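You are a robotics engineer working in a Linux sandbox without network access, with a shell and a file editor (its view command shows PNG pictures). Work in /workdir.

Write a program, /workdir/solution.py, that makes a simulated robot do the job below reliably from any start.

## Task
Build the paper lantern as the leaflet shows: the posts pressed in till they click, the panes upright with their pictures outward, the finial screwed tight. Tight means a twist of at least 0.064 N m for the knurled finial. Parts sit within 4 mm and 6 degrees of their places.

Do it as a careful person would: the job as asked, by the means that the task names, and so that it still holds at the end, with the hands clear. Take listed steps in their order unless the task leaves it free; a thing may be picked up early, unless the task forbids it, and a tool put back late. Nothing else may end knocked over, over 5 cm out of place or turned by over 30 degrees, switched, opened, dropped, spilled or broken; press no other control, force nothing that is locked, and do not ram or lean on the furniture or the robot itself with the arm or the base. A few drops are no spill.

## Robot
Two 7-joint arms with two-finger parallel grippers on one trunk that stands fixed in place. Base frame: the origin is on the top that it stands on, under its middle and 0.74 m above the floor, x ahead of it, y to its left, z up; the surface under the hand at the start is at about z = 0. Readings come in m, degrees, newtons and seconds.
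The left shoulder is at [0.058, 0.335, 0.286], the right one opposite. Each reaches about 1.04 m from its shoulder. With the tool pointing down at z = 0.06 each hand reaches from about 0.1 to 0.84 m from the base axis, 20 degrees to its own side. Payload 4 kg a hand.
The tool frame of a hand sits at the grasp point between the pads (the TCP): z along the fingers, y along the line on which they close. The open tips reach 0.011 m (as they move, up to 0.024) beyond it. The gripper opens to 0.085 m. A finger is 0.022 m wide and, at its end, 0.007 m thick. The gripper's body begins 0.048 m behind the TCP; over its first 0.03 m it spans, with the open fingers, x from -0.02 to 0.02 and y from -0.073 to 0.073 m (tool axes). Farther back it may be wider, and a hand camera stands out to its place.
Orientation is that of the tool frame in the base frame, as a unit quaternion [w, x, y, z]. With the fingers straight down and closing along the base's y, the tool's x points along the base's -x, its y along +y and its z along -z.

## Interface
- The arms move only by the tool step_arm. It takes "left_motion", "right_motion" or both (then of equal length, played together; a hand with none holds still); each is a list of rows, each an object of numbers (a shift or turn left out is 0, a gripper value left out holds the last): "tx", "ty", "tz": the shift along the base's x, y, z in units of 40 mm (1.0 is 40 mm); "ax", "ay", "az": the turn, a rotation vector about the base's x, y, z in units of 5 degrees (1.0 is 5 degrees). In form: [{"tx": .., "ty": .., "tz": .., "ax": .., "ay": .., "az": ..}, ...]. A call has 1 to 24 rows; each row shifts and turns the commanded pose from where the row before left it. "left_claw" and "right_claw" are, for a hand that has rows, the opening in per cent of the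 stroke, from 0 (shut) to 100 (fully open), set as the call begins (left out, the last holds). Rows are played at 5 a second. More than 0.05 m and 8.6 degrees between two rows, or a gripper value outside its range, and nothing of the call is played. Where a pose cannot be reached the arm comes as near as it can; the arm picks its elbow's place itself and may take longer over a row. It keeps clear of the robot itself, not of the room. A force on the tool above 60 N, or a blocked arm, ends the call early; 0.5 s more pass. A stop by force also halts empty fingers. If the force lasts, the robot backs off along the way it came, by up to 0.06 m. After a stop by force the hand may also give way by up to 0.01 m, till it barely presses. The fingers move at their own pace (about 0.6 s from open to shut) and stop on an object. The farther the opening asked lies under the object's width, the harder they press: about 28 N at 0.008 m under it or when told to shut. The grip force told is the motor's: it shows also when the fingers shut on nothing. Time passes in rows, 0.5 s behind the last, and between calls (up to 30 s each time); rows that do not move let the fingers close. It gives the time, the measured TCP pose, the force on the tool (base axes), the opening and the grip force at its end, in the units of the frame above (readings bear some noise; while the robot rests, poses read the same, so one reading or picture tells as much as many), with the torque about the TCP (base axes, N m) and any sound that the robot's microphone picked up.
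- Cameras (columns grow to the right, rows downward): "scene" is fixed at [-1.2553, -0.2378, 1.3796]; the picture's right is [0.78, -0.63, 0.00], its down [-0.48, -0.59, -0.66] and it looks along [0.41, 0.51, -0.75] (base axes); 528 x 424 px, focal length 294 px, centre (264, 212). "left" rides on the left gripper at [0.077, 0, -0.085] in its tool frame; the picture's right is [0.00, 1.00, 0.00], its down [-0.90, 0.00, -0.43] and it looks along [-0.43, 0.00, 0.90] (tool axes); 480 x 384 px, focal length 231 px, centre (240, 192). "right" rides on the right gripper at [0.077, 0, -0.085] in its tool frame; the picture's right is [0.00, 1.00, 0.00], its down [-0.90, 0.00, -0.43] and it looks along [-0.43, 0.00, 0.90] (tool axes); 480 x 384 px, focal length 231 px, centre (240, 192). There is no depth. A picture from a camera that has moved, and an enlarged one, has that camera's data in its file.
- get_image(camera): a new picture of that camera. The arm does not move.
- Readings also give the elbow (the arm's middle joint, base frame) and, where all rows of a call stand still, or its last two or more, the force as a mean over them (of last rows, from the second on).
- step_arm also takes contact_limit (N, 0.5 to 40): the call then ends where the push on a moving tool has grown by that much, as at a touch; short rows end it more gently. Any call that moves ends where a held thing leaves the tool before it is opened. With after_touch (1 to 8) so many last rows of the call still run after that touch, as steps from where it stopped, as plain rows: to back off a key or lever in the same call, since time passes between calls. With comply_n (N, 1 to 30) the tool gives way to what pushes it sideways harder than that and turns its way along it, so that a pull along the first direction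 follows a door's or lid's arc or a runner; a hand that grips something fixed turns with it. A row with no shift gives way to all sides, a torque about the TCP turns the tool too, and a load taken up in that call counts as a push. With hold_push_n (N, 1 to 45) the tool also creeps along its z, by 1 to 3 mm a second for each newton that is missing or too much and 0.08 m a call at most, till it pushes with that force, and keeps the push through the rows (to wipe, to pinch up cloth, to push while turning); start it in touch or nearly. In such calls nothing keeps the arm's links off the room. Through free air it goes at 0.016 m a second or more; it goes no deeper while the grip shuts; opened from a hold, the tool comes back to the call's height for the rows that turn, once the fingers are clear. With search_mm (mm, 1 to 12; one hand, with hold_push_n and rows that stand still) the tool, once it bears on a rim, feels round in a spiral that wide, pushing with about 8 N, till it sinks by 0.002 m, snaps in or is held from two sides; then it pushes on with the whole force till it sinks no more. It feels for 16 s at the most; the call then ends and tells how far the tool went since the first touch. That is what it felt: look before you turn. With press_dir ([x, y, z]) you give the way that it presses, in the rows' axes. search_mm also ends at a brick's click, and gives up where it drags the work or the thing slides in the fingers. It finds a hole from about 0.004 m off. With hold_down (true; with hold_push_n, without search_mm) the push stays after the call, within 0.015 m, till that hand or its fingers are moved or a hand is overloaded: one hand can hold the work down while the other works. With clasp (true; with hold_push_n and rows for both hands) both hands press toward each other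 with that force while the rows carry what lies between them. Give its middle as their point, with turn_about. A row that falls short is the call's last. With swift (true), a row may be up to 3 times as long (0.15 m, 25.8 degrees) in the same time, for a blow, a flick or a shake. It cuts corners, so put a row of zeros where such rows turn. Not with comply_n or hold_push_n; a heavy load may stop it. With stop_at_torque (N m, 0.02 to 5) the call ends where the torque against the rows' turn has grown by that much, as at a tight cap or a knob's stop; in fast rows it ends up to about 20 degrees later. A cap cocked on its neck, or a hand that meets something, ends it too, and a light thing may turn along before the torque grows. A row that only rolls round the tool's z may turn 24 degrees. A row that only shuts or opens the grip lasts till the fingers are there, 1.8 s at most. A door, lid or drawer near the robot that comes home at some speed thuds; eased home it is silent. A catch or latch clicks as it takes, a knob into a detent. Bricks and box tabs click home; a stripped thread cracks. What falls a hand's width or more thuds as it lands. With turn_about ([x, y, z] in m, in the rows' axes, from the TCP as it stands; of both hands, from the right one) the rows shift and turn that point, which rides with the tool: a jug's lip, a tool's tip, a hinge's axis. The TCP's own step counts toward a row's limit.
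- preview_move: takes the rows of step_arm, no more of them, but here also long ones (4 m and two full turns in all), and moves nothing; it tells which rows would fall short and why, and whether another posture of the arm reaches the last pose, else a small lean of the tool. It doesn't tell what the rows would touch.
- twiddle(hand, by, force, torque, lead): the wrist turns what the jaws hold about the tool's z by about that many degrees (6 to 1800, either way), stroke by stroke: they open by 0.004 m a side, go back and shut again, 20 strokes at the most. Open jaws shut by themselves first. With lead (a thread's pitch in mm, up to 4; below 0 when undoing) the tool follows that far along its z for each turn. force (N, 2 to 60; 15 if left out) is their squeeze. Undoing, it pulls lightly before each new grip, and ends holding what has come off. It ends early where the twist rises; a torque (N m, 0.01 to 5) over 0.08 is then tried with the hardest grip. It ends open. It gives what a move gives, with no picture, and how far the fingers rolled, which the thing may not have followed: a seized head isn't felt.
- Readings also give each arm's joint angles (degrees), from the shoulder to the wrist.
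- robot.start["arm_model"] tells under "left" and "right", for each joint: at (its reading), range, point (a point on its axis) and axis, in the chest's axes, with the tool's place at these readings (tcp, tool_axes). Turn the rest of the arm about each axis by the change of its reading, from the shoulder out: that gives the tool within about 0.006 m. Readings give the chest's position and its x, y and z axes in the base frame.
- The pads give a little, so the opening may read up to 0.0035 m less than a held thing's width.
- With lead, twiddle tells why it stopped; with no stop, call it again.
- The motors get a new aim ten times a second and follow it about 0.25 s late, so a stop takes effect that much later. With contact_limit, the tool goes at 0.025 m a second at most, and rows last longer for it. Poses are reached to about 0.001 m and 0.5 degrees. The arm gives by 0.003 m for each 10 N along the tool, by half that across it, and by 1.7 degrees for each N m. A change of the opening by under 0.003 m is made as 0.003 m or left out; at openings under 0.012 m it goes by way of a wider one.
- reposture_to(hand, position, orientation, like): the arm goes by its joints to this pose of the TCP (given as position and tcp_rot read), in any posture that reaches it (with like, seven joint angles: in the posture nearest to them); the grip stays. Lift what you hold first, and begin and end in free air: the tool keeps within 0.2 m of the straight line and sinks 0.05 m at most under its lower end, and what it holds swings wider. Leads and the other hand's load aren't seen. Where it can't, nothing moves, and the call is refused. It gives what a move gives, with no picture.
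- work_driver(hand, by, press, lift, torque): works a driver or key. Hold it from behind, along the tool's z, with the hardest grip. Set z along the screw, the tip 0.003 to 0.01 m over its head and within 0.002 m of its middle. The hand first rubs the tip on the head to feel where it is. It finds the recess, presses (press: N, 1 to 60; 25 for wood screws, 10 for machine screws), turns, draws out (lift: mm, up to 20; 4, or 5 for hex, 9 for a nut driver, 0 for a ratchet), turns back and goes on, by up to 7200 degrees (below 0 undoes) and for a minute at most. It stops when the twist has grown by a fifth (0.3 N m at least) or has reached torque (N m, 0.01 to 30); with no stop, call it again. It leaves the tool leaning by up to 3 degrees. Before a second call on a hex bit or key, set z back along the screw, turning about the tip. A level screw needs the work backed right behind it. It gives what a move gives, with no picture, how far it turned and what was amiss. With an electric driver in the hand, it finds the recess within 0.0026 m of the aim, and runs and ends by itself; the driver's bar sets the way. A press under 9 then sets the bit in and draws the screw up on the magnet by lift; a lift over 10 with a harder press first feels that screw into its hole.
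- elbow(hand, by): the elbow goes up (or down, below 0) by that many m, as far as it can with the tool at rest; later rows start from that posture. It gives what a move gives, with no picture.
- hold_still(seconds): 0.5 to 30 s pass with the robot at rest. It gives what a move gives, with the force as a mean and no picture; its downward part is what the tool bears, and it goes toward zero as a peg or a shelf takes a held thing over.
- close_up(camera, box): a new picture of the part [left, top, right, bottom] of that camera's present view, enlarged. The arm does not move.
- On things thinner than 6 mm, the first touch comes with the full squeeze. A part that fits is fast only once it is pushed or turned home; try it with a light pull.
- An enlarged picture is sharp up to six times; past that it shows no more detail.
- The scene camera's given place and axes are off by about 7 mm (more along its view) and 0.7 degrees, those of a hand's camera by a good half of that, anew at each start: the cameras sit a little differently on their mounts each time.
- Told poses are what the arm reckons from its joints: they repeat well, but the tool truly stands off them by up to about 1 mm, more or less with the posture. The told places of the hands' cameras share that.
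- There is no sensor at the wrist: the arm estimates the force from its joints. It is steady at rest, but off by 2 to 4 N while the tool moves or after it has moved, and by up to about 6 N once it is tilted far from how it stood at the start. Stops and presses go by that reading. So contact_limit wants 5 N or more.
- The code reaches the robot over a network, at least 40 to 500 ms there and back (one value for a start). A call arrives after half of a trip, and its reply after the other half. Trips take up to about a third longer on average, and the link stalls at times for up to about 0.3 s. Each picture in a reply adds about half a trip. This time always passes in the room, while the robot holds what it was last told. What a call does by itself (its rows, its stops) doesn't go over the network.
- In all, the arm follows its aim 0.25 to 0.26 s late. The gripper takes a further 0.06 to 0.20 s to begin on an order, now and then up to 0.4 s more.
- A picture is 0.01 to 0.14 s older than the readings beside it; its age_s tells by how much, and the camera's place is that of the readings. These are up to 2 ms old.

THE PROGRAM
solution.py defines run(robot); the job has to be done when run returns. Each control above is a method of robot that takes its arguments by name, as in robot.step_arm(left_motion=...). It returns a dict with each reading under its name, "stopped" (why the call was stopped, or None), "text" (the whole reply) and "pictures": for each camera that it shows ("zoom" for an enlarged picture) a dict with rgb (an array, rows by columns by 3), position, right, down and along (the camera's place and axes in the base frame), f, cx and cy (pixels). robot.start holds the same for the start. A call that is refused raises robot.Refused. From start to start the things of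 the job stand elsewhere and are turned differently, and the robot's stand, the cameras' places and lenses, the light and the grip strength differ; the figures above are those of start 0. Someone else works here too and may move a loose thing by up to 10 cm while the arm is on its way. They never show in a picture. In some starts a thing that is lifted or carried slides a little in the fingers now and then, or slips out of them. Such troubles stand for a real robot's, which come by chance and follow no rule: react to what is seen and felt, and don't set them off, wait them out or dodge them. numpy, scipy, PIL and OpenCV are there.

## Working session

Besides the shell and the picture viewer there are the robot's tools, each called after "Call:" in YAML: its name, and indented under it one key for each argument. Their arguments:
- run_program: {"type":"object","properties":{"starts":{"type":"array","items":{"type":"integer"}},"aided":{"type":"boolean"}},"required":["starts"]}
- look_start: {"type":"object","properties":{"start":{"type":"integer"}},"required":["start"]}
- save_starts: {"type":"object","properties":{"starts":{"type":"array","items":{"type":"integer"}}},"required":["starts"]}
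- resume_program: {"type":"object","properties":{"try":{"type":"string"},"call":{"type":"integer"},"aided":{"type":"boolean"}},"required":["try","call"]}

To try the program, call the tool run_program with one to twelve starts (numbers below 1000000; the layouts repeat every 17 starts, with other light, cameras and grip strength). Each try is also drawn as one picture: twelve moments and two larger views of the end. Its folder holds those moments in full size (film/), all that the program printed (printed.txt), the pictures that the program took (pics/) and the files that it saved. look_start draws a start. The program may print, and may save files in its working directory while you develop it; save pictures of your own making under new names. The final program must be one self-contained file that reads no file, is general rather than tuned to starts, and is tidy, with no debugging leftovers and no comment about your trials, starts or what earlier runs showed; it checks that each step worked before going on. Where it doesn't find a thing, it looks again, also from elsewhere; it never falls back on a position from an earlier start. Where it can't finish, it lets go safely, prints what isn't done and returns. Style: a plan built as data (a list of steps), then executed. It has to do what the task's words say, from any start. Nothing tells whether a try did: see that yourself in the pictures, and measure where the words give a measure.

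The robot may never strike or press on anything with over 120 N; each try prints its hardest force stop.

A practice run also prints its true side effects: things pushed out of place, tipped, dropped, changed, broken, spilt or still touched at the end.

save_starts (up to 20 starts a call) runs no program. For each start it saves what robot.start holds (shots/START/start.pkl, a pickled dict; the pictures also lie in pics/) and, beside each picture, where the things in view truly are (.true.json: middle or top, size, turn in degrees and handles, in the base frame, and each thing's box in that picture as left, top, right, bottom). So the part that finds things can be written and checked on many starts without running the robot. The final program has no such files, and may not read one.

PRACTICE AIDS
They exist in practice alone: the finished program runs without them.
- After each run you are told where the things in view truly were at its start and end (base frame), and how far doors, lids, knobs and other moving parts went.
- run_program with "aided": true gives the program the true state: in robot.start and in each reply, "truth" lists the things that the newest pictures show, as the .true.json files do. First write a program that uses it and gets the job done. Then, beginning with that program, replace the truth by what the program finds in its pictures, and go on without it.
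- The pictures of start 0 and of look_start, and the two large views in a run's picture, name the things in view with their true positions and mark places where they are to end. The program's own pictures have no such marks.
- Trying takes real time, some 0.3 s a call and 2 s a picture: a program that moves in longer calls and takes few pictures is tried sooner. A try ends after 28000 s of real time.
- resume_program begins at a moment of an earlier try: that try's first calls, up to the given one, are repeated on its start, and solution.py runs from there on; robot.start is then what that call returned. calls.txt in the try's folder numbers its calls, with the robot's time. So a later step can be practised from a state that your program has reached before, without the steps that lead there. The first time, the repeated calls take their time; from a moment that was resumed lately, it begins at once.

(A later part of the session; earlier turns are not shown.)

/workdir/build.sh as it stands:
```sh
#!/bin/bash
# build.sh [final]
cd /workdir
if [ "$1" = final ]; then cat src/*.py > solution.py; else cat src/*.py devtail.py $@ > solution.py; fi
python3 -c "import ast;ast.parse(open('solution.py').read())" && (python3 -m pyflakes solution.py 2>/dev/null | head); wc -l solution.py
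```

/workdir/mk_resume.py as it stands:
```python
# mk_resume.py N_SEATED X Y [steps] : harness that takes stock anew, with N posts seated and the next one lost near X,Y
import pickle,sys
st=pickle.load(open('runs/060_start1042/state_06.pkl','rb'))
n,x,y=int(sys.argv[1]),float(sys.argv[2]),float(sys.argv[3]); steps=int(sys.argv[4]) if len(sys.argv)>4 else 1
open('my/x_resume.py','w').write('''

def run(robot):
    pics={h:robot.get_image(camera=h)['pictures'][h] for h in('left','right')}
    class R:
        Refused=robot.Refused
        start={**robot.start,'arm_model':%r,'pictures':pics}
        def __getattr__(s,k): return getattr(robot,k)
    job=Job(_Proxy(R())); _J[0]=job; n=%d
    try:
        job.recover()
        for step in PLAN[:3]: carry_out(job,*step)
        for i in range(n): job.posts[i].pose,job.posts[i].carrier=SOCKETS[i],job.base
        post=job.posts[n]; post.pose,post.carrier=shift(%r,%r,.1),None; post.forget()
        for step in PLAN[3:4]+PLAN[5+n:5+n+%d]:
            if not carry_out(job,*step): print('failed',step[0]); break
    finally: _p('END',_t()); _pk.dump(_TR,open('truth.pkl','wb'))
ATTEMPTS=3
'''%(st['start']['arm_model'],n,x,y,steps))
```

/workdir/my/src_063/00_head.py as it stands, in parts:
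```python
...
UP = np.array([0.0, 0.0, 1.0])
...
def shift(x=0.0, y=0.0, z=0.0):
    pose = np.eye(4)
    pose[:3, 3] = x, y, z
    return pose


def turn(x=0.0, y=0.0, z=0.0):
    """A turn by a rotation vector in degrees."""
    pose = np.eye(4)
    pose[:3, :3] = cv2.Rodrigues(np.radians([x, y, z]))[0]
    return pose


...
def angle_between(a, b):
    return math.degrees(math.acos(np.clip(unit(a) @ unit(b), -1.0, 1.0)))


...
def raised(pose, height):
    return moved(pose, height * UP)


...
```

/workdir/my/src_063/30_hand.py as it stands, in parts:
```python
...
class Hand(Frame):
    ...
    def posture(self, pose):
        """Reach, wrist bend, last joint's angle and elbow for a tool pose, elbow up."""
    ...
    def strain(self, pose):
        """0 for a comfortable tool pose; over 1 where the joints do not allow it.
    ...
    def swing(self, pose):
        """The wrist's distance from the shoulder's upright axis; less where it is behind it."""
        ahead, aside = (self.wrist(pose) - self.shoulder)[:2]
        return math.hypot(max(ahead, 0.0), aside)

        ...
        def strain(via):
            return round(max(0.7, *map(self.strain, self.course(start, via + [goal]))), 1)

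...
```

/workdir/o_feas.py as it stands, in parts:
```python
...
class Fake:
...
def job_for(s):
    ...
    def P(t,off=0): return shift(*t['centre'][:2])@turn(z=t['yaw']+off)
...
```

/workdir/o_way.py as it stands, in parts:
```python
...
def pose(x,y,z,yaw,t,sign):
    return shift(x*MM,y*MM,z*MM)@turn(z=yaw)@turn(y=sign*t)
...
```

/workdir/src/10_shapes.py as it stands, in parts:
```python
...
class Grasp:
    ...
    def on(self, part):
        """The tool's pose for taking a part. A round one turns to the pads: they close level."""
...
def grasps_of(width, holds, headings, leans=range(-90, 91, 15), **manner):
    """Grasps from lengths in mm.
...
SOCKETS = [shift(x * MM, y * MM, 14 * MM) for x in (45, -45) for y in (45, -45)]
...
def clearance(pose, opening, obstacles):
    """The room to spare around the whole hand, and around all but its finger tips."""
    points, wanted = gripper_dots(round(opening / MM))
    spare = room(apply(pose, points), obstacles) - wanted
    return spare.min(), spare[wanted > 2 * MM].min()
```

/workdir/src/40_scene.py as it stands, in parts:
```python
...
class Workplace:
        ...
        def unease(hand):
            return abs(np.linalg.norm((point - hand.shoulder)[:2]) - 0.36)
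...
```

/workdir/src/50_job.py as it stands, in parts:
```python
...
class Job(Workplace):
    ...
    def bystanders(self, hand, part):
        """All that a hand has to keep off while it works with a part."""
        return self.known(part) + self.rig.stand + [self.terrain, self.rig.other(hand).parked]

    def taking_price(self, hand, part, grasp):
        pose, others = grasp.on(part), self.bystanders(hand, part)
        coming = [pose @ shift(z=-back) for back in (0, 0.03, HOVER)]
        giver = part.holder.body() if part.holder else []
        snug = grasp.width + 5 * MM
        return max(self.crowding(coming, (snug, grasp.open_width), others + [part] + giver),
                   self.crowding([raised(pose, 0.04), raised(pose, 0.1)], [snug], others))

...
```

```bash
cd /workdir && L=$(ls -d runs/*_start1053 | tail -1)/log.txt; sed -n '/STEP pressing/,$p' $L | grep "STEP\|  > \|TROUBLE\|track\|  grasp\|END" | cut -c1-170; python3 mk_resume.py 1 0.36 -0.28 1 && ./build.sh my/x_resume.py
```

```text
STEP pressing in post 2 t342 call 64
   track024 t355 post 0.81 (188.3 -389.0 28.3|y31.2 t88.4) [ 158. -339.   30.] r0.22 views 2 call 78 cpu1.6 true [([0.158, -0.339, 0.031], 90)]
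   track025 t365 post 0.83 (188.7 -389.2 31.8|y-147.5 t90.0) [ 158. -339.   32.] r0.10 views 3 call 88 cpu3.0 true [([0.158, -0.339, 0.031], 90)]
   TROUBLE t365 no hand can take the post where it is
  > hand_round post t365
   TROUBLE t365 no hand can take the post where it is
  > leave_for_last post t365
   grasp post right pick (247.1 -355.5 134.5|y31.5 t165.0) strain 0.45 place (351.7 -96.5 137.1|y-0.6 t165.0) strain 0.00 cpu0.7
   TROUBLE t391 the post has left the fingers
   TROUBLE t416 the post is not seen in its place
   track034 t431 post 0.94 (413.8 -30.8 7.5|y-8.8 t89.4) [417. -90.   8.] r0.22 views 2 call 145 cpu1.5 true [([0.158, -0.339, 0.031], 90), ([0.416, -0.089, 0.009], 90)]
   track035 t447 post 0.93 (413.3 -31.0 9.2|y-164.2 t89.6) [416. -90.  10.] r0.10 views 3 call 157 cpu2.6 true [([0.158, -0.339, 0.031], 90), ([0.416, -0.089, 0.009], 90)
   TROUBLE t447 no hand can take the post where it is
  > hand_round post t447
   grasp post right pick (416.0 -80.8 27.5|y92.5 t178.4) strain 0.09 place (416.0 -80.8 127.5|y92.5 t178.4) strain 0.00 cpu0.1
  > present right t468
   grasp post left pick (420.3 42.4 329.3|y-90.5 t149.9) strain 0.00 place (338.3 -96.2 137.0|y179.5 t165.0) strain 0.00 cpu0.9
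STEP pressing in post 3 t533 call 216
   grasp post left pick (206.5 -302.0 134.6|y-58.4 t165.1) strain 0.00 place (247.8 -4.6 137.8|y0.0 t165.0) strain 0.00 cpu0.5
STEP pressing in post 4 t578 call 249
   TROUBLE t578 no hand can take the post where it is
  > hand_round post t578
   TROUBLE t578 no hand can take the post where it is
  > leave_for_last post t578
   TROUBLE t578 no post in the rack is in the way
  > fish_out post t578
   TROUBLE t578 no hand can take the post where it is
  > drag_clear post t578
   track049 t619 post 0.75 (185.0 -505.0 9.8|y157.1 t76.9) [ 155. -456.   23.] r0.22 views 2 call 273 cpu1.6 true [([0.157, -0.454, 0.031], 90)]
   track050 t635 post 0.46 (190.8 -503.4 32.6|y-36.7 t98.7) [ 157. -456.   24.] r0.10 views 3 call 285 cpu2.6 true [([0.157, -0.454, 0.031], 90)]
   track051 t635 post 0.49 (205.6 -497.8 29.1|y7.4 t97.1) [ 176. -447.   22.] r0.22 views 2 call 285 cpu1.2 true [([0.157, -0.454, 0.031], 90)]
   track052 t648 post 0.43 (188.7 -506.0 8.3|y-29.9 t76.7) [ 158. -457.   22.] r0.10 views 3 call 295 cpu2.6 true [([0.157, -0.454, 0.031], 90)]
   track053 t660 post 0.79 (186.0 -505.6 16.4|y-178.5 t87.1) [ 154. -456.   19.] r0.22 views 4 call 302 cpu2.2 true [([0.157, -0.454, 0.031], 90)]
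   track054 t671 post 0.53 (190.7 -507.2 10.5|y-147.2 t91.5) [ 159. -458.    9.] r0.10 views 3 call 312 cpu2.7 true [([0.157, -0.454, 0.031], 90)]
   track055 t671 post 0.41 (203.7 -500.1 14.1|y-146.6 t93.4) [ 173. -450.   11.] r0.22 views 4 call 312 cpu1.9 true [([0.157, -0.454, 0.031], 90)]
   track056 t684 post 0.45 (191.8 -508.5 10.3|y-147.7 t90.0) [ 159. -459.   10.] r0.10 views 3 call 322 cpu2.6 true [([0.157, -0.454, 0.031], 90)]
   track057 t717 post 0.19 (712.8 -224.7 0.7|y-169.2 t3.4) [ 709. -226.   60.] r0.10 views 3 call 349 cpu2.5 true [([0.157, -0.454, 0.031], 90)]
   track058 t728 post 0.32 (725.1 -234.6 14.8|y-89.3 t12.3) [ 714. -241.   72.] r0.10 views 3 call 358 cpu2.4 true [([0.157, -0.454, 0.031], 90)]
   track059 t738 post 0.93 (189.6 -501.9 30.4|y33.8 t90.0) [ 157. -453.   30.] r0.26 views 2 call 365 cpu1.4 true [([0.157, -0.454, 0.031], 90)]
   track060 t748 post 0.85 (190.2 -503.1 31.0|y-146.3 t89.5) [ 157. -454.   31.] r0.10 views 3 call 375 cpu2.7 true [([0.157, -0.454, 0.031], 90)]
   TROUBLE t748 no hand can take the post where it is
  > hand_round post t748
   grasp post right pick (175.8 -481.6 52.8|y-56.3 t159.5) strain 0.26 place (175.8 -481.6 152.8|y-56.3 t159.5) strain 0.00 cpu0.1
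  > present right t762
   grasp post left pick (421.4 -42.5 312.6|y-89.5 t141.4) strain 0.00 place (242.3 -94.1 134.5|y179.5 t150.1) strain 0.00 cpu0.7
END t821
2919 solution.py
```

Call:
resume_program:
  try: "063_start1052"
  call: 187
  aided: true

```text
start 1052: the program ran to its end; ended at 709 s after 330 calls; force stops 0; side effects: none; picture: runs/066_start1052/film.png
truly, at the start (base frame, m): battery tea light middle [0.39, -0.076, 0.019], turned 7.0 degrees; star pane middle [0.244, 0.033, 0.058], turned -122.0 degrees; tree pane middle [0.119, -0.025, 0.058], turned -122.0 degrees; moon pane middle [0.181, 0.073, 0.058], turned -122.0 degrees; house pane middle [0.187, -0.068, 0.058], turned -122.0 degrees; lantern roof middle [0.43, -0.446, 0.029], turned -89.0 degrees; grooved post middle [0.258, -0.369, 0.069], turned -110.0 degrees; grooved post middle [0.314, -0.39, 0.069], turned -110.0 degrees; grooved post middle [0.237, -0.425, 0.069], turned -110.0 degrees; grooved post middle [0.293, -0.446, 0.069], turned -110.0 degrees; knurled finial middle [0.284, -0.596, 0.012], turned -95.0 degrees; leaflet middle [0.604, -0.22, 0.133], turned -90.0 degrees; post rack middle [0.275, -0.408, 0.011], turned -110.0 degrees; folded pink t-shirt middle [0.539, 0.135, 0.031], turned 91.0 degrees; folded pink t-shirt middle [0.54, 0.144, 0.01], turned 89.0 degrees; lantern base middle [0.3, -0.2, 0.013], turned -90.0 degrees
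truly, at the end (base frame, m): battery tea light middle [0.39, -0.076, 0.019], turned 7.0 degrees; star pane middle [0.244, 0.033, 0.058], turned -122.0 degrees; tree pane middle [0.119, -0.025, 0.058], turned -122.0 degrees; moon pane middle [0.181, 0.073, 0.058], turned -122.0 degrees; house pane middle [0.187, -0.068, 0.058], turned -122.0 degrees; lantern roof middle [0.43, -0.446, 0.029], turned -89.0 degrees; grooved post middle [0.345, -0.245, 0.073], turned 90.0 degrees; grooved post middle [0.314, -0.39, 0.069], turned -110.0 degrees; grooved post middle [0.345, -0.155, 0.073], turned -90.0 degrees; grooved post middle [0.293, -0.446, 0.069], turned -110.0 degrees; knurled finial middle [0.34, 0.231, 0.016], turned -98.0 degrees; lantern base middle [0.3, -0.2, 0.013], turned -90.0 degrees; post rack middle [0.275, -0.408, 0.011], turned -110.0 degrees; leaflet middle [0.604, -0.22, 0.133], turned -90.0 degrees; pane rack middle [0.182, 0.004, 0.011], turned -122.0 degrees
pressing in post 2: the post has left the fingers
```

```bash
cd /workdir && L=$(ls -d runs/*_start1052 | tail -1)/log.txt; sed -n '/STEP pressing/,$p' $L | grep "STEP\|  > \|TROUBLE\|track\|  grasp\|END" | cut -c1-170
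```

```text
STEP pressing in post 2 t494 call 158
   track026 t520 post 0.96 (326.1 -301.7 7.9|y29.6 t90.3) [ 378. -274.    8.] r0.22 views 2 call 194 cpu1.5 true [([0.377, -0.273, 0.009], 90)]
   track027 t539 post 0.92 (325.4 -301.2 9.3|y-3.3 t89.8) [ 378. -274.    9.] r0.10 views 3 call 206 cpu2.6 true [([0.377, -0.273, 0.009], 90)]
   TROUBLE t539 no hand can take the post where it is
  > hand_round post t539
   TROUBLE t539 no hand can take the post where it is
  > leave_for_last post t539
   TROUBLE t539 no post in the rack is in the way
  > fish_out post t539
   grasp post right pick (410.3 -256.5 27.6|y27.7 t179.8) strain 0.63 place (402.0 28.5 27.0|y30.0 t180.0) strain 0.00 cpu0.5
   TROUBLE t557 the post has left the fingers
   track032 t607 post 0.91 (332.8 -293.2 7.9|y-113.9 t90.7) [ 389. -274.    7.] r0.22 views 2 call 262 cpu1.5 true [([0.387, -0.273, 0.009], 90)]
   track033 t622 post 0.90 (332.4 -292.4 9.2|y-86.7 t89.5) [ 388. -273.   10.] r0.10 views 3 call 273 cpu2.7 true [([0.387, -0.273, 0.009], 90)]
   TROUBLE t622 no hand can take the post where it is
  > hand_round post t622
   grasp post right pick (394.8 -271.5 27.8|y18.9 t178.3) strain 0.73 place (394.8 -271.5 127.8|y18.9 t178.3) strain 0.00 cpu0.1
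  > present right t641
   grasp post left pick (420.7 43.8 327.0|y89.3 t144.8) strain 0.00 place (345.9 -238.5 137.1|y-90.0 t165.0) strain 0.00 cpu0.6
END t709
```

```bash
cd /workdir && sed -n '/> fish_out/,/left the fingers/p' runs/066_start1052/log.txt | cut -c1-260 | tail -9; cat > o_1053.py <<'EOF'
from o_mcp import *
job,T=job_for(16); f=job.posts[3]
for j in range(3): job.posts[j].pose,job.posts[j].carrier=SOCKETS[j],job.base
job.roof.pose=shift(.338,-.204,0)@turn(z=-111)
f.carrier=None; f.pose=shift(.1887,-.3892,.031)@turn(z=121.3)@turn(y=90)
print(f.middle,job.post_rack.pose[:3,3])
for hand in job.rig.hands:
    rows=[]
    for z in(22,50,82,108):
      for h in (0,90,180,270):
        for lean in(-135,-110,-90,-65,-45,45,65,90,110,135):
            g=grasps_of(18,[(0,z,6)],[h],[lean])[0]; P=g.on(f)
            if angle_between(P[:3,2],-UP)>60: continue
            u=job.unease(hand,P); r,b,ro,_=hand.posture(P)
            cl={t.name:round(clearance(P,.04,[t])[0]*1000) for t in job.bystanders(hand,f) if hasattr(t,'name') and clearance(P,.04,[t])[0]<0}
            if u<9 or (hand.name=='right' and z==22): print(hand.name,z,h,lean,'un %.1f str %.2f/%.2f reach %.2f bend %.0f roll %.0f swing %.2f'%(u,hand.strain(P),hand.strain(raised(P,.1)),r,b,ro,hand.swing(P)),cl,'price %.1f'%job.taking_price(hand,f,g))
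EOF
python3 o_1053.py
```

```text
      #209 t547.9 step r n7 {'right_claw': 47.1} P[410.5, -257.1, 98.0] F[-1.1, -0.1, 0.6] w39.6/0 J-6,27,-23,120,18,36,-2 
   fit028 t548 post 0.93 (326.2 -300.8 9.8|y15.0 t88.3) | post[0.8,0.3,2.1,0.5,-1.4,-0.1] cpu0.0
      #212 t549.8 step r n3  P[409.2, -257.1, 76.0] F[0.2, -1.0, 0.2] w39.6/0 J-4,30,-21,122,20,30,-4 
      #213 t552.5 step r n10 {'contact_limit': 9.0} P[410.5, -256.6, 30.7] F[-1.5, -0.1, 0.2] w39.6/0 J1,36,-15,124,25,21,-8 
   home_in [ 0.1  0.2 -0. ] -> [ 0.1  0.2 -0. ] ang 0.05
   fit029 t552 post 0.92 (324.9 -302.0 7.9|y7.2 t86.9) | post[-1.3,-1.2,-0.6,0,-1.5,0] cpu0.0
      #215 t554.7 step r n4 {'right_claw': 0.0} P[410.6, -256.5, 31.1] F[-1.7, 0.0, 0.6] w18.0/36 J1,35,-15,124,25,21,-8 
      #217 t556.8 step r n5  P[410.6, -256.7, 61.6] F[-1.9, 0.9, -0.2] w0.0/28 J-3,32,-20,123,23,27,-7 stopped in row 5 (right hand): the held thing left the tool; the commanded pose is now the measured one
   TROUBLE t557 the post has left the fingers
[ 0.15804837 -0.33878693  0.031     ] [ 0.2   -0.349  0.   ]
left 22 0 -45 un 2.1 str 0.85/0.84 reach 0.51 bend 24 roll -136 swing 0.51 {'post rack': -3, 'column': -40} price inf
left 22 180 45 un 2.0 str 0.85/0.84 reach 0.51 bend 24 roll 44 swing 0.51 {'post rack': -3, 'column': -40} price inf
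left 50 0 -45 un 2.0 str 0.81/0.82 reach 0.48 bend 26 roll -143 swing 0.48 {'post rack': -3, 'column': -40} price inf
left 50 180 45 un 1.9 str 0.81/0.82 reach 0.48 bend 26 roll 37 swing 0.48 {'post rack': -3, 'column': -40} price inf
left 82 0 -45 un 2.0 str 0.77/0.77 reach 0.46 bend 28 roll -149 swing 0.46 {'column': -39} price inf
left 82 180 45 un 1.9 str 0.77/0.77 reach 0.46 bend 28 roll 31 swing 0.46 {'column': -39} price inf
left 108 0 -65 un 1.2 str 0.65/0.11 reach 0.51 bend 22 roll -63 swing 0.51 {'column': -39} price inf
left 108 0 -45 un 1.9 str 0.72/0.74 reach 0.44 bend 31 roll -154 swing 0.43 {'column': -27} price inf
left 108 180 45 un 1.8 str 0.72/0.74 reach 0.44 bend 31 roll 26 swing 0.43 {'column': -27} price inf
left 108 180 65 un 1.3 str 0.65/0.29 reach 0.51 bend 22 roll 117 swing 0.51 {'column': -39} price inf
right 22 0 -135 un 1.3 str 0.00/0.00 reach 0.33 bend 50 roll -2 swing 0.33 {'post rack': -3} price inf
right 22 0 -110 un inf str 1.48/0.82 reach 0.23 bend 22 roll -2 swing 0.22 {} price inf
right 22 0 -90 un inf str 2.81/1.72 reach 0.14 bend 10 roll 142 swing 0.12 {} price 0.2
right 22 0 -65 un inf str 3.50/2.40 reach 0.10 bend 52 roll 74 swing 0.09 {'post rack': -1, 'column': -21} price inf
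right 22 0 -45 un inf str 2.54/2.28 reach 0.16 bend 20 roll 112 swing 0.16 {'post rack': -3, 'column': -40} price inf
right 22 180 45 un inf str 2.54/2.28 reach 0.16 bend 20 roll -68 swing 0.16 {'post rack': -3, 'column': -40} price inf
right 22 180 65 un inf str 3.50/2.40 reach 0.10 bend 52 roll -106 swing 0.09 {'post rack': -1, 'column': -21} price inf
right 22 180 90 un inf str 2.81/1.72 reach 0.14 bend 10 roll -38 swing 0.12 {'column': -14} price inf
right 22 180 110 un inf str 1.48/0.94 reach 0.23 bend 22 roll 178 swing 0.22 {} price inf
right 22 180 135 un inf str 1.15/1.08 reach 0.33 bend 50 roll 178 swing 0.33 {'post rack': -3} price inf
right 50 0 -135 un 2.3 str 0.19/0.06 reach 0.31 bend 46 roll -0 swing 0.31 {'post rack': -3} price inf
```

```bash
cd /workdir && wc -l src/*.py && cat build.sh && ls my | head -80
```

```text
   151 src/00_head.py
   352 src/10_shapes.py
   541 src/20_sight.py
   366 src/30_hand.py
   526 src/40_scene.py
   850 src/50_job.py
  2786 total
#!/bin/bash
# build.sh [final]
cd /workdir
if [ "$1" = final ]; then cat src/*.py > solution.py; else cat src/*.py devtail.py $@ > solution.py; fi
python3 -c "import ast;ast.parse(open('solution.py').read())" && (python3 -m pyflakes solution.py 2>/dev/null | head); wc -l solution.py
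1.txt
2.txt
S.pkl
a.png
b.png
d1.py
d2.py
e1.py
e2.py
e3.py
e4.py
e_tidy1.py
e_tidy2.py
end_041.png
end_049.png
end_059.png
ex1.py
ex2.py
final_039.py
final_042.py
final_047.py
final_049.py
final_058.py
final_063.py
m0.png
m1.png
m2.png
probe_tail.py
rank0.pkl
rank1.pkl
s_f.png
s_r.png
s_t.png
shape_f.pkl
shape_r.pkl
shape_t.pkl
sheet.png
sheet1.png
src_016
src_017
src_019
src_020
src_024
src_026
src_028
src_031
src_033
src_039
src_042
src_058
src_063
top.txt
tpl.pkl
trk0.pkl
trk1.pkl
x_bias.py
x_drop.py
x_fin.py
x_fish.py
x_hem.py
x_resume.py
x_short.py
```

```bash
cd /workdir && cat src/00_head.py src/10_shapes.py
```

```text
"""Builds the paper lantern: posts, tea light, panes, roof and finial.

The hand cameras find every part by its colour and outline and measure it again in the
fingers. The job is a list of steps; each step is checked before the next one begins.
Lengths are in metres, angles in degrees, poses are 4 x 4 matrices in the base frame.
"""
import collections
import contextlib
import dataclasses
import functools
import heapq
import itertools
import math

import cv2
import numpy as np
from scipy.ndimage import gaussian_filter, map_coordinates
from scipy.spatial import ConvexHull
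from scipy.spatial.transform import Rotation
from scipy.special import expit

MM = 0.001
UP = np.array([0.0, 0.0, 1.0])
WORK_CENTRE, WORK_RADIUS = np.array([0.3, 0.0, 0.0]), 0.58
STROKE, LONG_STEP = 0.085, 0.048
STILL = {"tx": 0.0}


class Trouble(Exception):
    """An action did not turn out as it should."""


class NoGrasp(Trouble):
    """No hand can take a part from where it is to where it should go."""


# ---------------------------------------------------------------- poses

def shift(x=0.0, y=0.0, z=0.0):
    pose = np.eye(4)
    pose[:3, 3] = x, y, z
    return pose


def turn(x=0.0, y=0.0, z=0.0):
    """A turn by a rotation vector in degrees."""
    pose = np.eye(4)
    pose[:3, :3] = cv2.Rodrigues(np.radians([x, y, z]))[0]
    return pose


def inverse(pose):
    back = np.eye(4)
    back[:3, :3] = pose[:3, :3].T
    back[:3, 3] = -pose[:3, :3].T @ pose[:3, 3]
    return back


def apply(pose, points):
    return np.asarray(points, float) @ pose[:3, :3].T + pose[:3, 3]


def unit(vector):
    return vector / np.maximum(np.linalg.norm(vector, axis=-1, keepdims=True), 1e-12)


def wrap(angle, period=360.0):
    return (angle + period / 2) % period - period / 2


def azimuth(vector):
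    return math.degrees(math.atan2(vector[1], vector[0]))


def angle_between(a, b):
    return math.degrees(math.acos(np.clip(unit(a) @ unit(b), -1.0, 1.0)))


def difference(start, end):
    """The shift and the turn (base axes) that lead from one pose to another."""
    spin = Rotation.from_matrix(end[:3, :3] @ start[:3, :3].T).as_rotvec(degrees=True)
    return end[:3, 3] - start[:3, 3], spin


def moved(pose, offset=(0, 0, 0), spin=(0, 0, 0)):
    """The pose shifted along, and turned in place about, the base axes."""
    result = turn(*spin) @ pose
    result[:3, 3] = pose[:3, 3] + offset
    return result


def raised(pose, height):
    return moved(pose, height * UP)


def at_height(pose, z):
    return raised(pose, z - pose[2, 3])


def gap(a, b):
    """Distance and angle between two poses."""
    offset, spin = difference(a, b)
    return np.linalg.norm(offset), np.linalg.norm(spin)


def pointing_down(heading, lean=0.0):
    """Tool axes with the camera looking toward heading; lean turns its view downward."""
    return turn(z=heading) @ turn(y=180.0 + lean)


def plumb(pose):
    """A tool pose turned in place to point straight down."""
    return shift(*pose[:3, 3]) @ pointing_down(azimuth(pose[:3, 1]) - 90)


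class Frame:
    """A pose that may ride on another frame."""

    def __init__(self, pose=None, carrier=None):
        self.pose, self.carrier = pose, carrier

    @property
    def world(self):
        return self.pose if self.carrier is None else self.carrier.world @ self.pose

    def attach(self, carrier):
        """Changes the carrier and stays in place."""
        self.pose = self.world if carrier is None else inverse(carrier.world) @ self.world
        self.carrier = carrier


def best_outcome(frames, starts, trial):
    """Runs a trial from several poses of the first frame; keeps and gives the best outcome."""
    def put(poses):
        for frame, pose in zip(frames, poses):
            frame.pose = pose

    before, outcomes = [frame.pose for frame in frames[1:]], []
    for start in starts:
        put([start, *before])
        outcomes.append((trial(), [frame.pose for frame in frames]))
    outcome, poses = max(outcomes, key=lambda pair: pair[0])
    put(poses)
    return outcome


def slid(pose):
    """A pose, and those a little up and down its own axis."""
    return [pose @ shift(z=slide * MM) for slide in (0, -12, 12)]


# ---------------------------------------------------------------- shapes

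class Solid:
    """A convex body. Its paint names the colour that lies within its outline."""

    def __init__(self, corners, paint=None):
        hull = ConvexHull(corners)
        self.corners, self.paint = hull.points[hull.vertices], paint
        self.planes = np.unique(hull.equations.round(7), axis=0)
        face, corner = np.nonzero(hull.neighbors > np.arange(len(hull.neighbors))[:, None])
        self.ends = hull.points[hull.simplices[face[:, None], (corner[:, None] + [1, 2]) % 3]]
        self.faces = hull.equations[np.stack([face, hull.neighbors[face, corner]], axis=1)]

    def distance(self, points):
        """How far the points lie outside, at least; below 0 inside."""
        return (points @ self.planes[:, :3].T + self.planes[:, 3]).max(axis=-1)

    def entry(self, eye, rays):
        """At which multiple of each ray it enters the body; infinite where it does not."""
        height = self.planes[:, :3] @ eye + self.planes[:, 3]
        slope = rays @ self.planes[:, :3].T
        crossing = -height / np.where(np.abs(slope) < 1e-9, 1e-9, slope)
        falling = slope <= -1e-9
        near = np.where(falling, crossing, -np.inf).max(axis=-1)
        far = np.where(falling, np.inf, crossing).min(axis=-1)
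        return np.where((near < far) & (near > 0), near, np.inf)

    def dots(self, spacing):
        """Points along all its edges."""
        lengths = np.linalg.norm(self.ends[:, 1] - self.ends[:, 0], axis=1)
        between = [np.linspace(*ends, math.ceil(length / spacing) + 1)[1:-1]
                   for ends, length in zip(self.ends, lengths)]
        return np.vstack([self.corners] + between)

    def outline(self, eye):
        """The edges that bound the body as seen from the eye."""
        facing = self.faces[..., :3] @ eye + self.faces[..., 3] > 0
        return self.ends[facing[:, 0] != facing[:, 1]]


def block(x, y, z, paint=None):
    """A box from three ranges in mm; a single number is a half width."""
    ranges = [(-r, r) if np.isscalar(r) else r for r in (x, y, z)]
    return Solid(np.array(list(itertools.product(*ranges))) * MM, paint)


def stack(levels, paint=None, sides=4):
    """A square or round body from (height, half width) levels in mm."""
    angles = np.radians((np.arange(sides) + 0.5) * 360 / sides)
    ring = np.column_stack([np.cos(angles), np.sin(angles)]) / (math.sqrt(0.5) if sides == 4 else 1)
    return Solid([np.append(xy * half, z) * MM for z, half in levels for xy in ring], paint)


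def disc(height, radius):
    """A round, flat mark."""
    return stack([(height, radius), (height + 0.05, radius)], sides=24)


def placed(solid, pose):
    return Solid(apply(pose, solid.corners), solid.paint)


def limb(start, end, radius):
    """A round rod between two points."""
    directions = [d for d in itertools.product((-1, 0, 1), repeat=3) if any(d)]
    ball = radius * 1.06 * unit(np.array(directions))
    return Solid(np.vstack([start + ball, end + ball]))


class Thing(Frame):
    """A rigid thing: its solids, the flat marks on them and after how many degrees it repeats."""

    def __init__(self, name, solids, marks=(), period=360.0):
        super().__init__()
        self.name, self.solids, self.marks, self.period = name, solids, list(marks), period
        self.paint, self.round = solids[0].paint, period == 1
        self.corners = np.vstack([solid.corners for solid in solids])
        self.centre = (self.corners.min(0) + self.corners.max(0)) / 2
        self.radius = np.linalg.norm(self.corners - self.centre, axis=1).max()
        self.rests = [np.eye(4)]
        self.last_seen, self.askew = None, False

    @property
    def extent(self):
        return apply(self.world, self.corners)

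    @property
    def middle(self):
        return apply(self.world, self.centre)

    @property
    def holder(self):
        return self.carrier if isinstance(self.carrier, Hand) else None

    @property
    def upright(self):
        return self.world[2, 2] > 0.9

    def forget(self):
        """Gives up the thing's pose; where it was last stays as a hint."""
        if self.pose is not None:
            self.last_seen, self.pose, self.carrier = self.middle * [1, 1, 0], None, None

    def distance(self, points):
        local = apply(inverse(self.world), points)
        return np.min([solid.distance(local) for solid in self.solids], axis=0)

    def entry(self, eye, rays):
        back = inverse(self.world)
        eye, rays = apply(back, eye), rays @ back[:3, :3].T
        return np.min([solid.entry(eye, rays) for solid in self.solids], axis=0)


@dataclasses.dataclass(eq=False)
class Grasp:
    """A way to hold a part."""

    pose: np.ndarray     # of the tool, in the part's frame
    width: float         # of the part between the pads
    price: float         # 0 for the firmest hold
    clasp: float = 0.0   # the opening to ask for; near the width, the grip is gentle
    plunge: float = 0.0  # how much deeper the fingers feel their way before they shut
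    play: float = 0.005  # how much narrower the part may prove, once they are shut

    @property
    def open_width(self):
        return min(self.width + 0.022, STROKE)

    def on(self, part):
        """The tool's pose for taking a part. A round one turns to the pads: they close level."""
        pose = part.world @ self.pose
        if part.holder or not part.round:
            return pose
        skew = wrap(math.degrees(math.atan2(pose[2, 1], pose[2, 2])), 180)
        pivot = shift(z=tip_reach(self.width) - 5 * MM)
        return pose @ pivot @ turn(x=-np.clip(skew, -15, 15)) @ inverse(pivot)


def grasps_of(width, holds, headings, leans=range(-90, 91, 15), **manner):
    """Grasps from lengths in mm.

    A hold is a point (y, z) that the fingers point at, and the depth by which their tips reach
    beyond it. The first hold is the firmest.
    """
    return [Grasp(shift(0, y * MM, z * MM) @ pointing_down(heading, lean)
                  @ shift(z=depth * MM - tip_reach(width * MM)), width * MM, 0.4 * rank, **manner)
            for heading in headings for lean in leans for rank, (y, z, depth) in enumerate(holds)]


class Part(Thing):
    """A thing to be fitted.

    It has grasps to fit it with, and passing ones that leave those free for the other hand.
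    On the table it rests at one of its tilts. It is doubtful while it is not known which way
    round it is, and presumed while it is only thought to have dropped into its place.
    """

    def __init__(self, name, solids, period, tilts, grasps, passing=(), marks=()):
        super().__init__(name, solids, marks, period)
        self.grasps, self.passing = grasps, list(passing)
        self.steep_grasps = [grasp for grasp in grasps if grasp.pose[2, 2] < -0.999]
        self.rests = [self.resting(tilt) for tilt in tilts]
        self.grasp, self.doubtful, self.presumed = None, False, False

    @property
    def ready(self):
        """Whether a hand holds it as it is to be fitted."""
        return self.holder is not None and self.grasp in self.grasps and not self.doubtful

    def lost_near(self, place):
        return (self.pose is None and self.last_seen is not None
                and np.linalg.norm((self.last_seen - place[:3, 3])[:2]) < 0.015)

    def grounded(self, attitude):
        """The part's pose in some attitude, on the table at the origin."""
        pose = shift(*-apply(attitude, self.centre)) @ attitude
        return raised(pose, -apply(pose, self.corners)[:, 2].min())

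    def resting(self, tilt):
        return self.grounded(turn(y=tilt))

    def laid_down(self):
        """Its pose on the table at the origin that differs least from how it lies now."""
        return self.grounded(self.world)

    def rough_grasps(self):
        """Grasps from all sides, however the part lies: the jaws turn and centre it."""
        found, floor = [], self.extent[:, 2].min()
        for heading, lean, aside in itertools.product(
                range(0, 360, 15), range(-45, 46, 15), (0.0, -0.015, 0.015)):
            attitude = pointing_down(heading, lean)
            across = (self.extent - self.middle) @ attitude[:3, 1]
            width = np.ptp(across) + 2 * abs(aside)
            tips = self.middle + (aside + (across.min() + across.max()) / 2) * attitude[:3, 1]
            spare = tips[2] - floor - 11 * MM * abs(attitude[2, 0]) - 3 * MM
            tool = shift(*tips) @ attitude @ shift(z=min(spare, 8 * MM) - tip_reach(0.024))
            found.append(Grasp(inverse(self.world) @ tool, width, abs(aside) / 0.015,
                               clasp=self.grasps[0].clasp, play=width - 15 * MM))
        return found


class Post(Part):
    """A grooved post on its peg; all four are alike."""

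    def __init__(self):
        solids = [stack([(12, 9), (110, 9), (118, 7.5)], "dark wood"),
                  block(5.5, 5.5, (0, 12), "light wood")]
        grasps = grasps_of(18, [(0, 98, 14), (0, 98, 5), (0, 98, -2)], SQUARE, range(-30, 31, 15))
        passing = self.side_grasps((50, 34, 66, 22), (65, 90, 110))
        super().__init__("post", solids, 90, (90,), grasps, passing)

    @staticmethod
    def side_grasps(heights, leans):
        holds = [(0, z, depth) for depth in (6, 1) for z in heights]
        return grasps_of(18, holds, SQUARE, [sign * lean for sign in (-1, 1) for lean in leans])

    def laid_down(self):
        rests = [self.rests[0] @ turn(z=angle) for angle in SQUARE]
        return max(rests, key=lambda rest: rest[2, :3] @ self.world[2, :3])

    def rough_grasps(self):
        return self.side_grasps((82, 96, 108, 22), (45, 65, 90, 110, 135))


class Pane(Part):
    """A pane; turned by one of its symmetries it keeps its outline."""

    def __init__(self, picture, paint):
        self.symmetries = [shift(z=52.25 * MM) @ flip @ shift(z=-52.25 * MM)
                           for flip in (turn(), turn(z=180), turn(y=180), turn(x=180))]
        holds = [(0, 90, 14), (10, 90, 14), (-10, 90, 14), (0, 96, 9), (10, 96, 9), (-10, 96, 9)]
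        grasps = grasps_of(2.4, holds, (90, -90), range(-60, 61, 15))
        holds = [(0, 52.25 + along, 0) for along in (0, -14, 14, -28, 28)]
        passing = grasps_of(79.2, holds, (0, 180), (-90, 90), clasp=75 * MM, plunge=5 * MM)
        holds = [(28, 52.25, 8), (-28, 52.25, 8)]
        passing += grasps_of(2.4, holds, (90, -90), (-120, -90, -60, 60, 90, 120))
        upside_down = self.symmetries[3]
        passing += [dataclasses.replace(grasp, pose=upside_down @ grasp.pose) for grasp in grasps]
        solids = [block(1.2, 39.6, (0, 104.5), paint)]
        super().__init__(f"{picture} pane", solids, 180, (90,), grasps, grasps + passing)


def fixed(name, solids, pose=np.eye(4)):
    thing = Thing(name, solids)
    thing.pose = pose
    return thing


# Each part has its origin under its middle. The lantern's x points away from the white mark,
# a pane's x away from its picture.
SOCKETS = [shift(x * MM, y * MM, 14 * MM) for x in (45, -45) for y in (45, -45)]
TEA_LIGHT_PLACE = shift(z=20 * MM)
PANE_PLACES = {side: turn(z=angle) @ shift(-45 * MM, 0, 26 * MM)
               for side, angle in (("front", 0), ("right", 90), ("back", 180), ("left", -90))}
ROOF_PLACE = shift(z=124 * MM)
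FINIAL_LOOSE, FINIAL_HOME = shift(z=54 * MM), shift(z=48 * MM)
POST_SLOTS = [shift(x * MM, y * MM, 10 * MM) for x in (30, -30) for y in (30, -30)]
PANE_SLOTS = [shift(x * MM, y * MM, 6 * MM) for x in (39.7, -39.7) for y in (58, -58)]
SQUARE, ROUND, ALL_LEANS = range(0, 360, 90), range(0, 360, 30), range(-135, 136, 15)


def make_base():
    flat = (26.0, 26.05)
    marks = [block((-65.5, -55.5), 25, flat, "white"), disc(26, 20.5)]
    marks += [placed(block(6, 6, flat), at_height(socket, 0)) for socket in SOCKETS]
    return Thing("base", [block(66, 66, (0, 26), "brown")], marks, period=90)


def make_tea_light():
    solids = [stack([(0, 19.1), (18.4, 19.1)], "white", 24),
              stack([(18.4, 2.2), (26, 4.9), (38, 0.8)], "brass", 12)]
    grasps = grasps_of(38, [(0, 13, 5.5)], range(0, 360, 15), ALL_LEANS, clasp=33 * MM)
    return Part("tea light", solids, 1, (0, 90, 133), grasps, marks=[disc(18.4, 19.1)])


def make_roof():
    solids = [stack([(12.7, 58.2), (30.5, 16)], "orange"), block(61.8, 61.8, (0, 12.7), "wood"),
              block(15.8, 15.8, (29.5, 48)), stack([(48, 3), (56.5, 3)], "brass", 8)]
    return Part("roof", solids, 90, (0,), grasps_of(32, [(0, 41, 7.5), (0, 41, 4)], SQUARE))


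def make_finial():
    solids = [stack([(0, 11.75), (15.2, 11.75)], "brass", 24),
              stack([(16, 3.5), (22.5, 6.7), (26, 5.7), (31.8, 0.9)], "brass", 16)]
    grasps = grasps_of(24, [(0, 8, 5.5), (0, 13, 3.5), (0, 9, 1.5)], ROUND, ALL_LEANS)
    return Part("finial", solids, 1, (0, 90, 121), grasps, marks=[disc(15.2, 11.25)])


def make_post_rack():
    return Thing("post rack", [block(52, 52, (0, 22), "light wood")], period=90)


def make_pane_rack():
    return Thing("pane rack", [block(58, 108, (0, 22), "light wood")], period=180)


def make_leaflet():
    corners = [(x, y, z) for y in (-210, 210) for x, z in ((-96, 0), (96, 0), (0, 265))]
    return Thing("leaflet", [Solid(np.array(corners) * MM, "paper")], period=180)


def make_mast():
    return fixed("mast", [stack([(0, 54), (80, 54)], sides=12), block((-120, 78), 30, (75, 118)),
                          block(22, 22, (100, 1000))])


def tip_reach(opening):
    """How far the finger tips reach beyond the TCP."""
    return float(np.interp(opening, [0, 0.02, 0.039, 0.06, STROKE], [24, 24, 22.4, 18.5, 11])) * MM


def gripper(opening):
    """The gripper's solids in the tool frame; the first two are its finger tips."""
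    half, tip = opening / 2 / MM, tip_reach(opening) / MM
    knuckle = 61 + 13 * opening / STROKE
    finger = [(11, half, tip), (11, half + 7.5, tip), (11, half + 14, tip - 18),
              (11, half, tip - 38), (11, half + 14, tip - 38)]
    link = [(14, half + 4, tip - 36), (14, half + 17, tip - 30), (20, half + 33, tip - 46),
            (20, knuckle, -60), (20, knuckle, -95), (20, 10, -95), (20, 10, -55)]
    solids = [Solid([np.array([sx * x, sy * y, z]) * MM for x, y, z in part for sx in (-1, 1)])
              for part in (finger, link) for sy in (-1, 1)]
    return solids + [block(20, 38, (-80, -48)), stack([(-78, 39), (-170, 46)], sides=12),
                     block((-53, -35), 18, (-120, -80)), block((62, 98), 14, (-120, -79)),
                     block((30, 76), 46, (-156, -124))]


@functools.cache
def gripper_dots(millimetres):
    """Points all over the hand at an opening, and the room that each of them wants."""
    solids = gripper(millimetres * MM) + [stack([(-170, 47), (-350, 47)], sides=10)]
    tips = np.vstack([solid.dots(5 * MM) for solid in solids[:2]])
    rest = np.vstack([solid.dots(11 * MM) for solid in solids[2:]])
    return np.vstack([tips, rest]), np.repeat([1.2 * MM, 5 * MM], [len(tips), len(rest)])


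def room(points, obstacles):
    """How far each point is from the table and from the nearest obstacle."""
    gaps = points[:, 2].copy()
    for thing in obstacles:
        near = np.linalg.norm(points - thing.middle, axis=1) < thing.radius + 0.06
        if near.any():
            gaps[near] = np.minimum(gaps[near], thing.distance(points[near]))
    return gaps


def clearance(pose, opening, obstacles):
    """The room to spare around the whole hand, and around all but its finger tips."""
    points, wanted = gripper_dots(round(opening / MM))
    spare = room(apply(pose, points), obstacles) - wanted
    return spare.min(), spare[wanted > 2 * MM].min()
```

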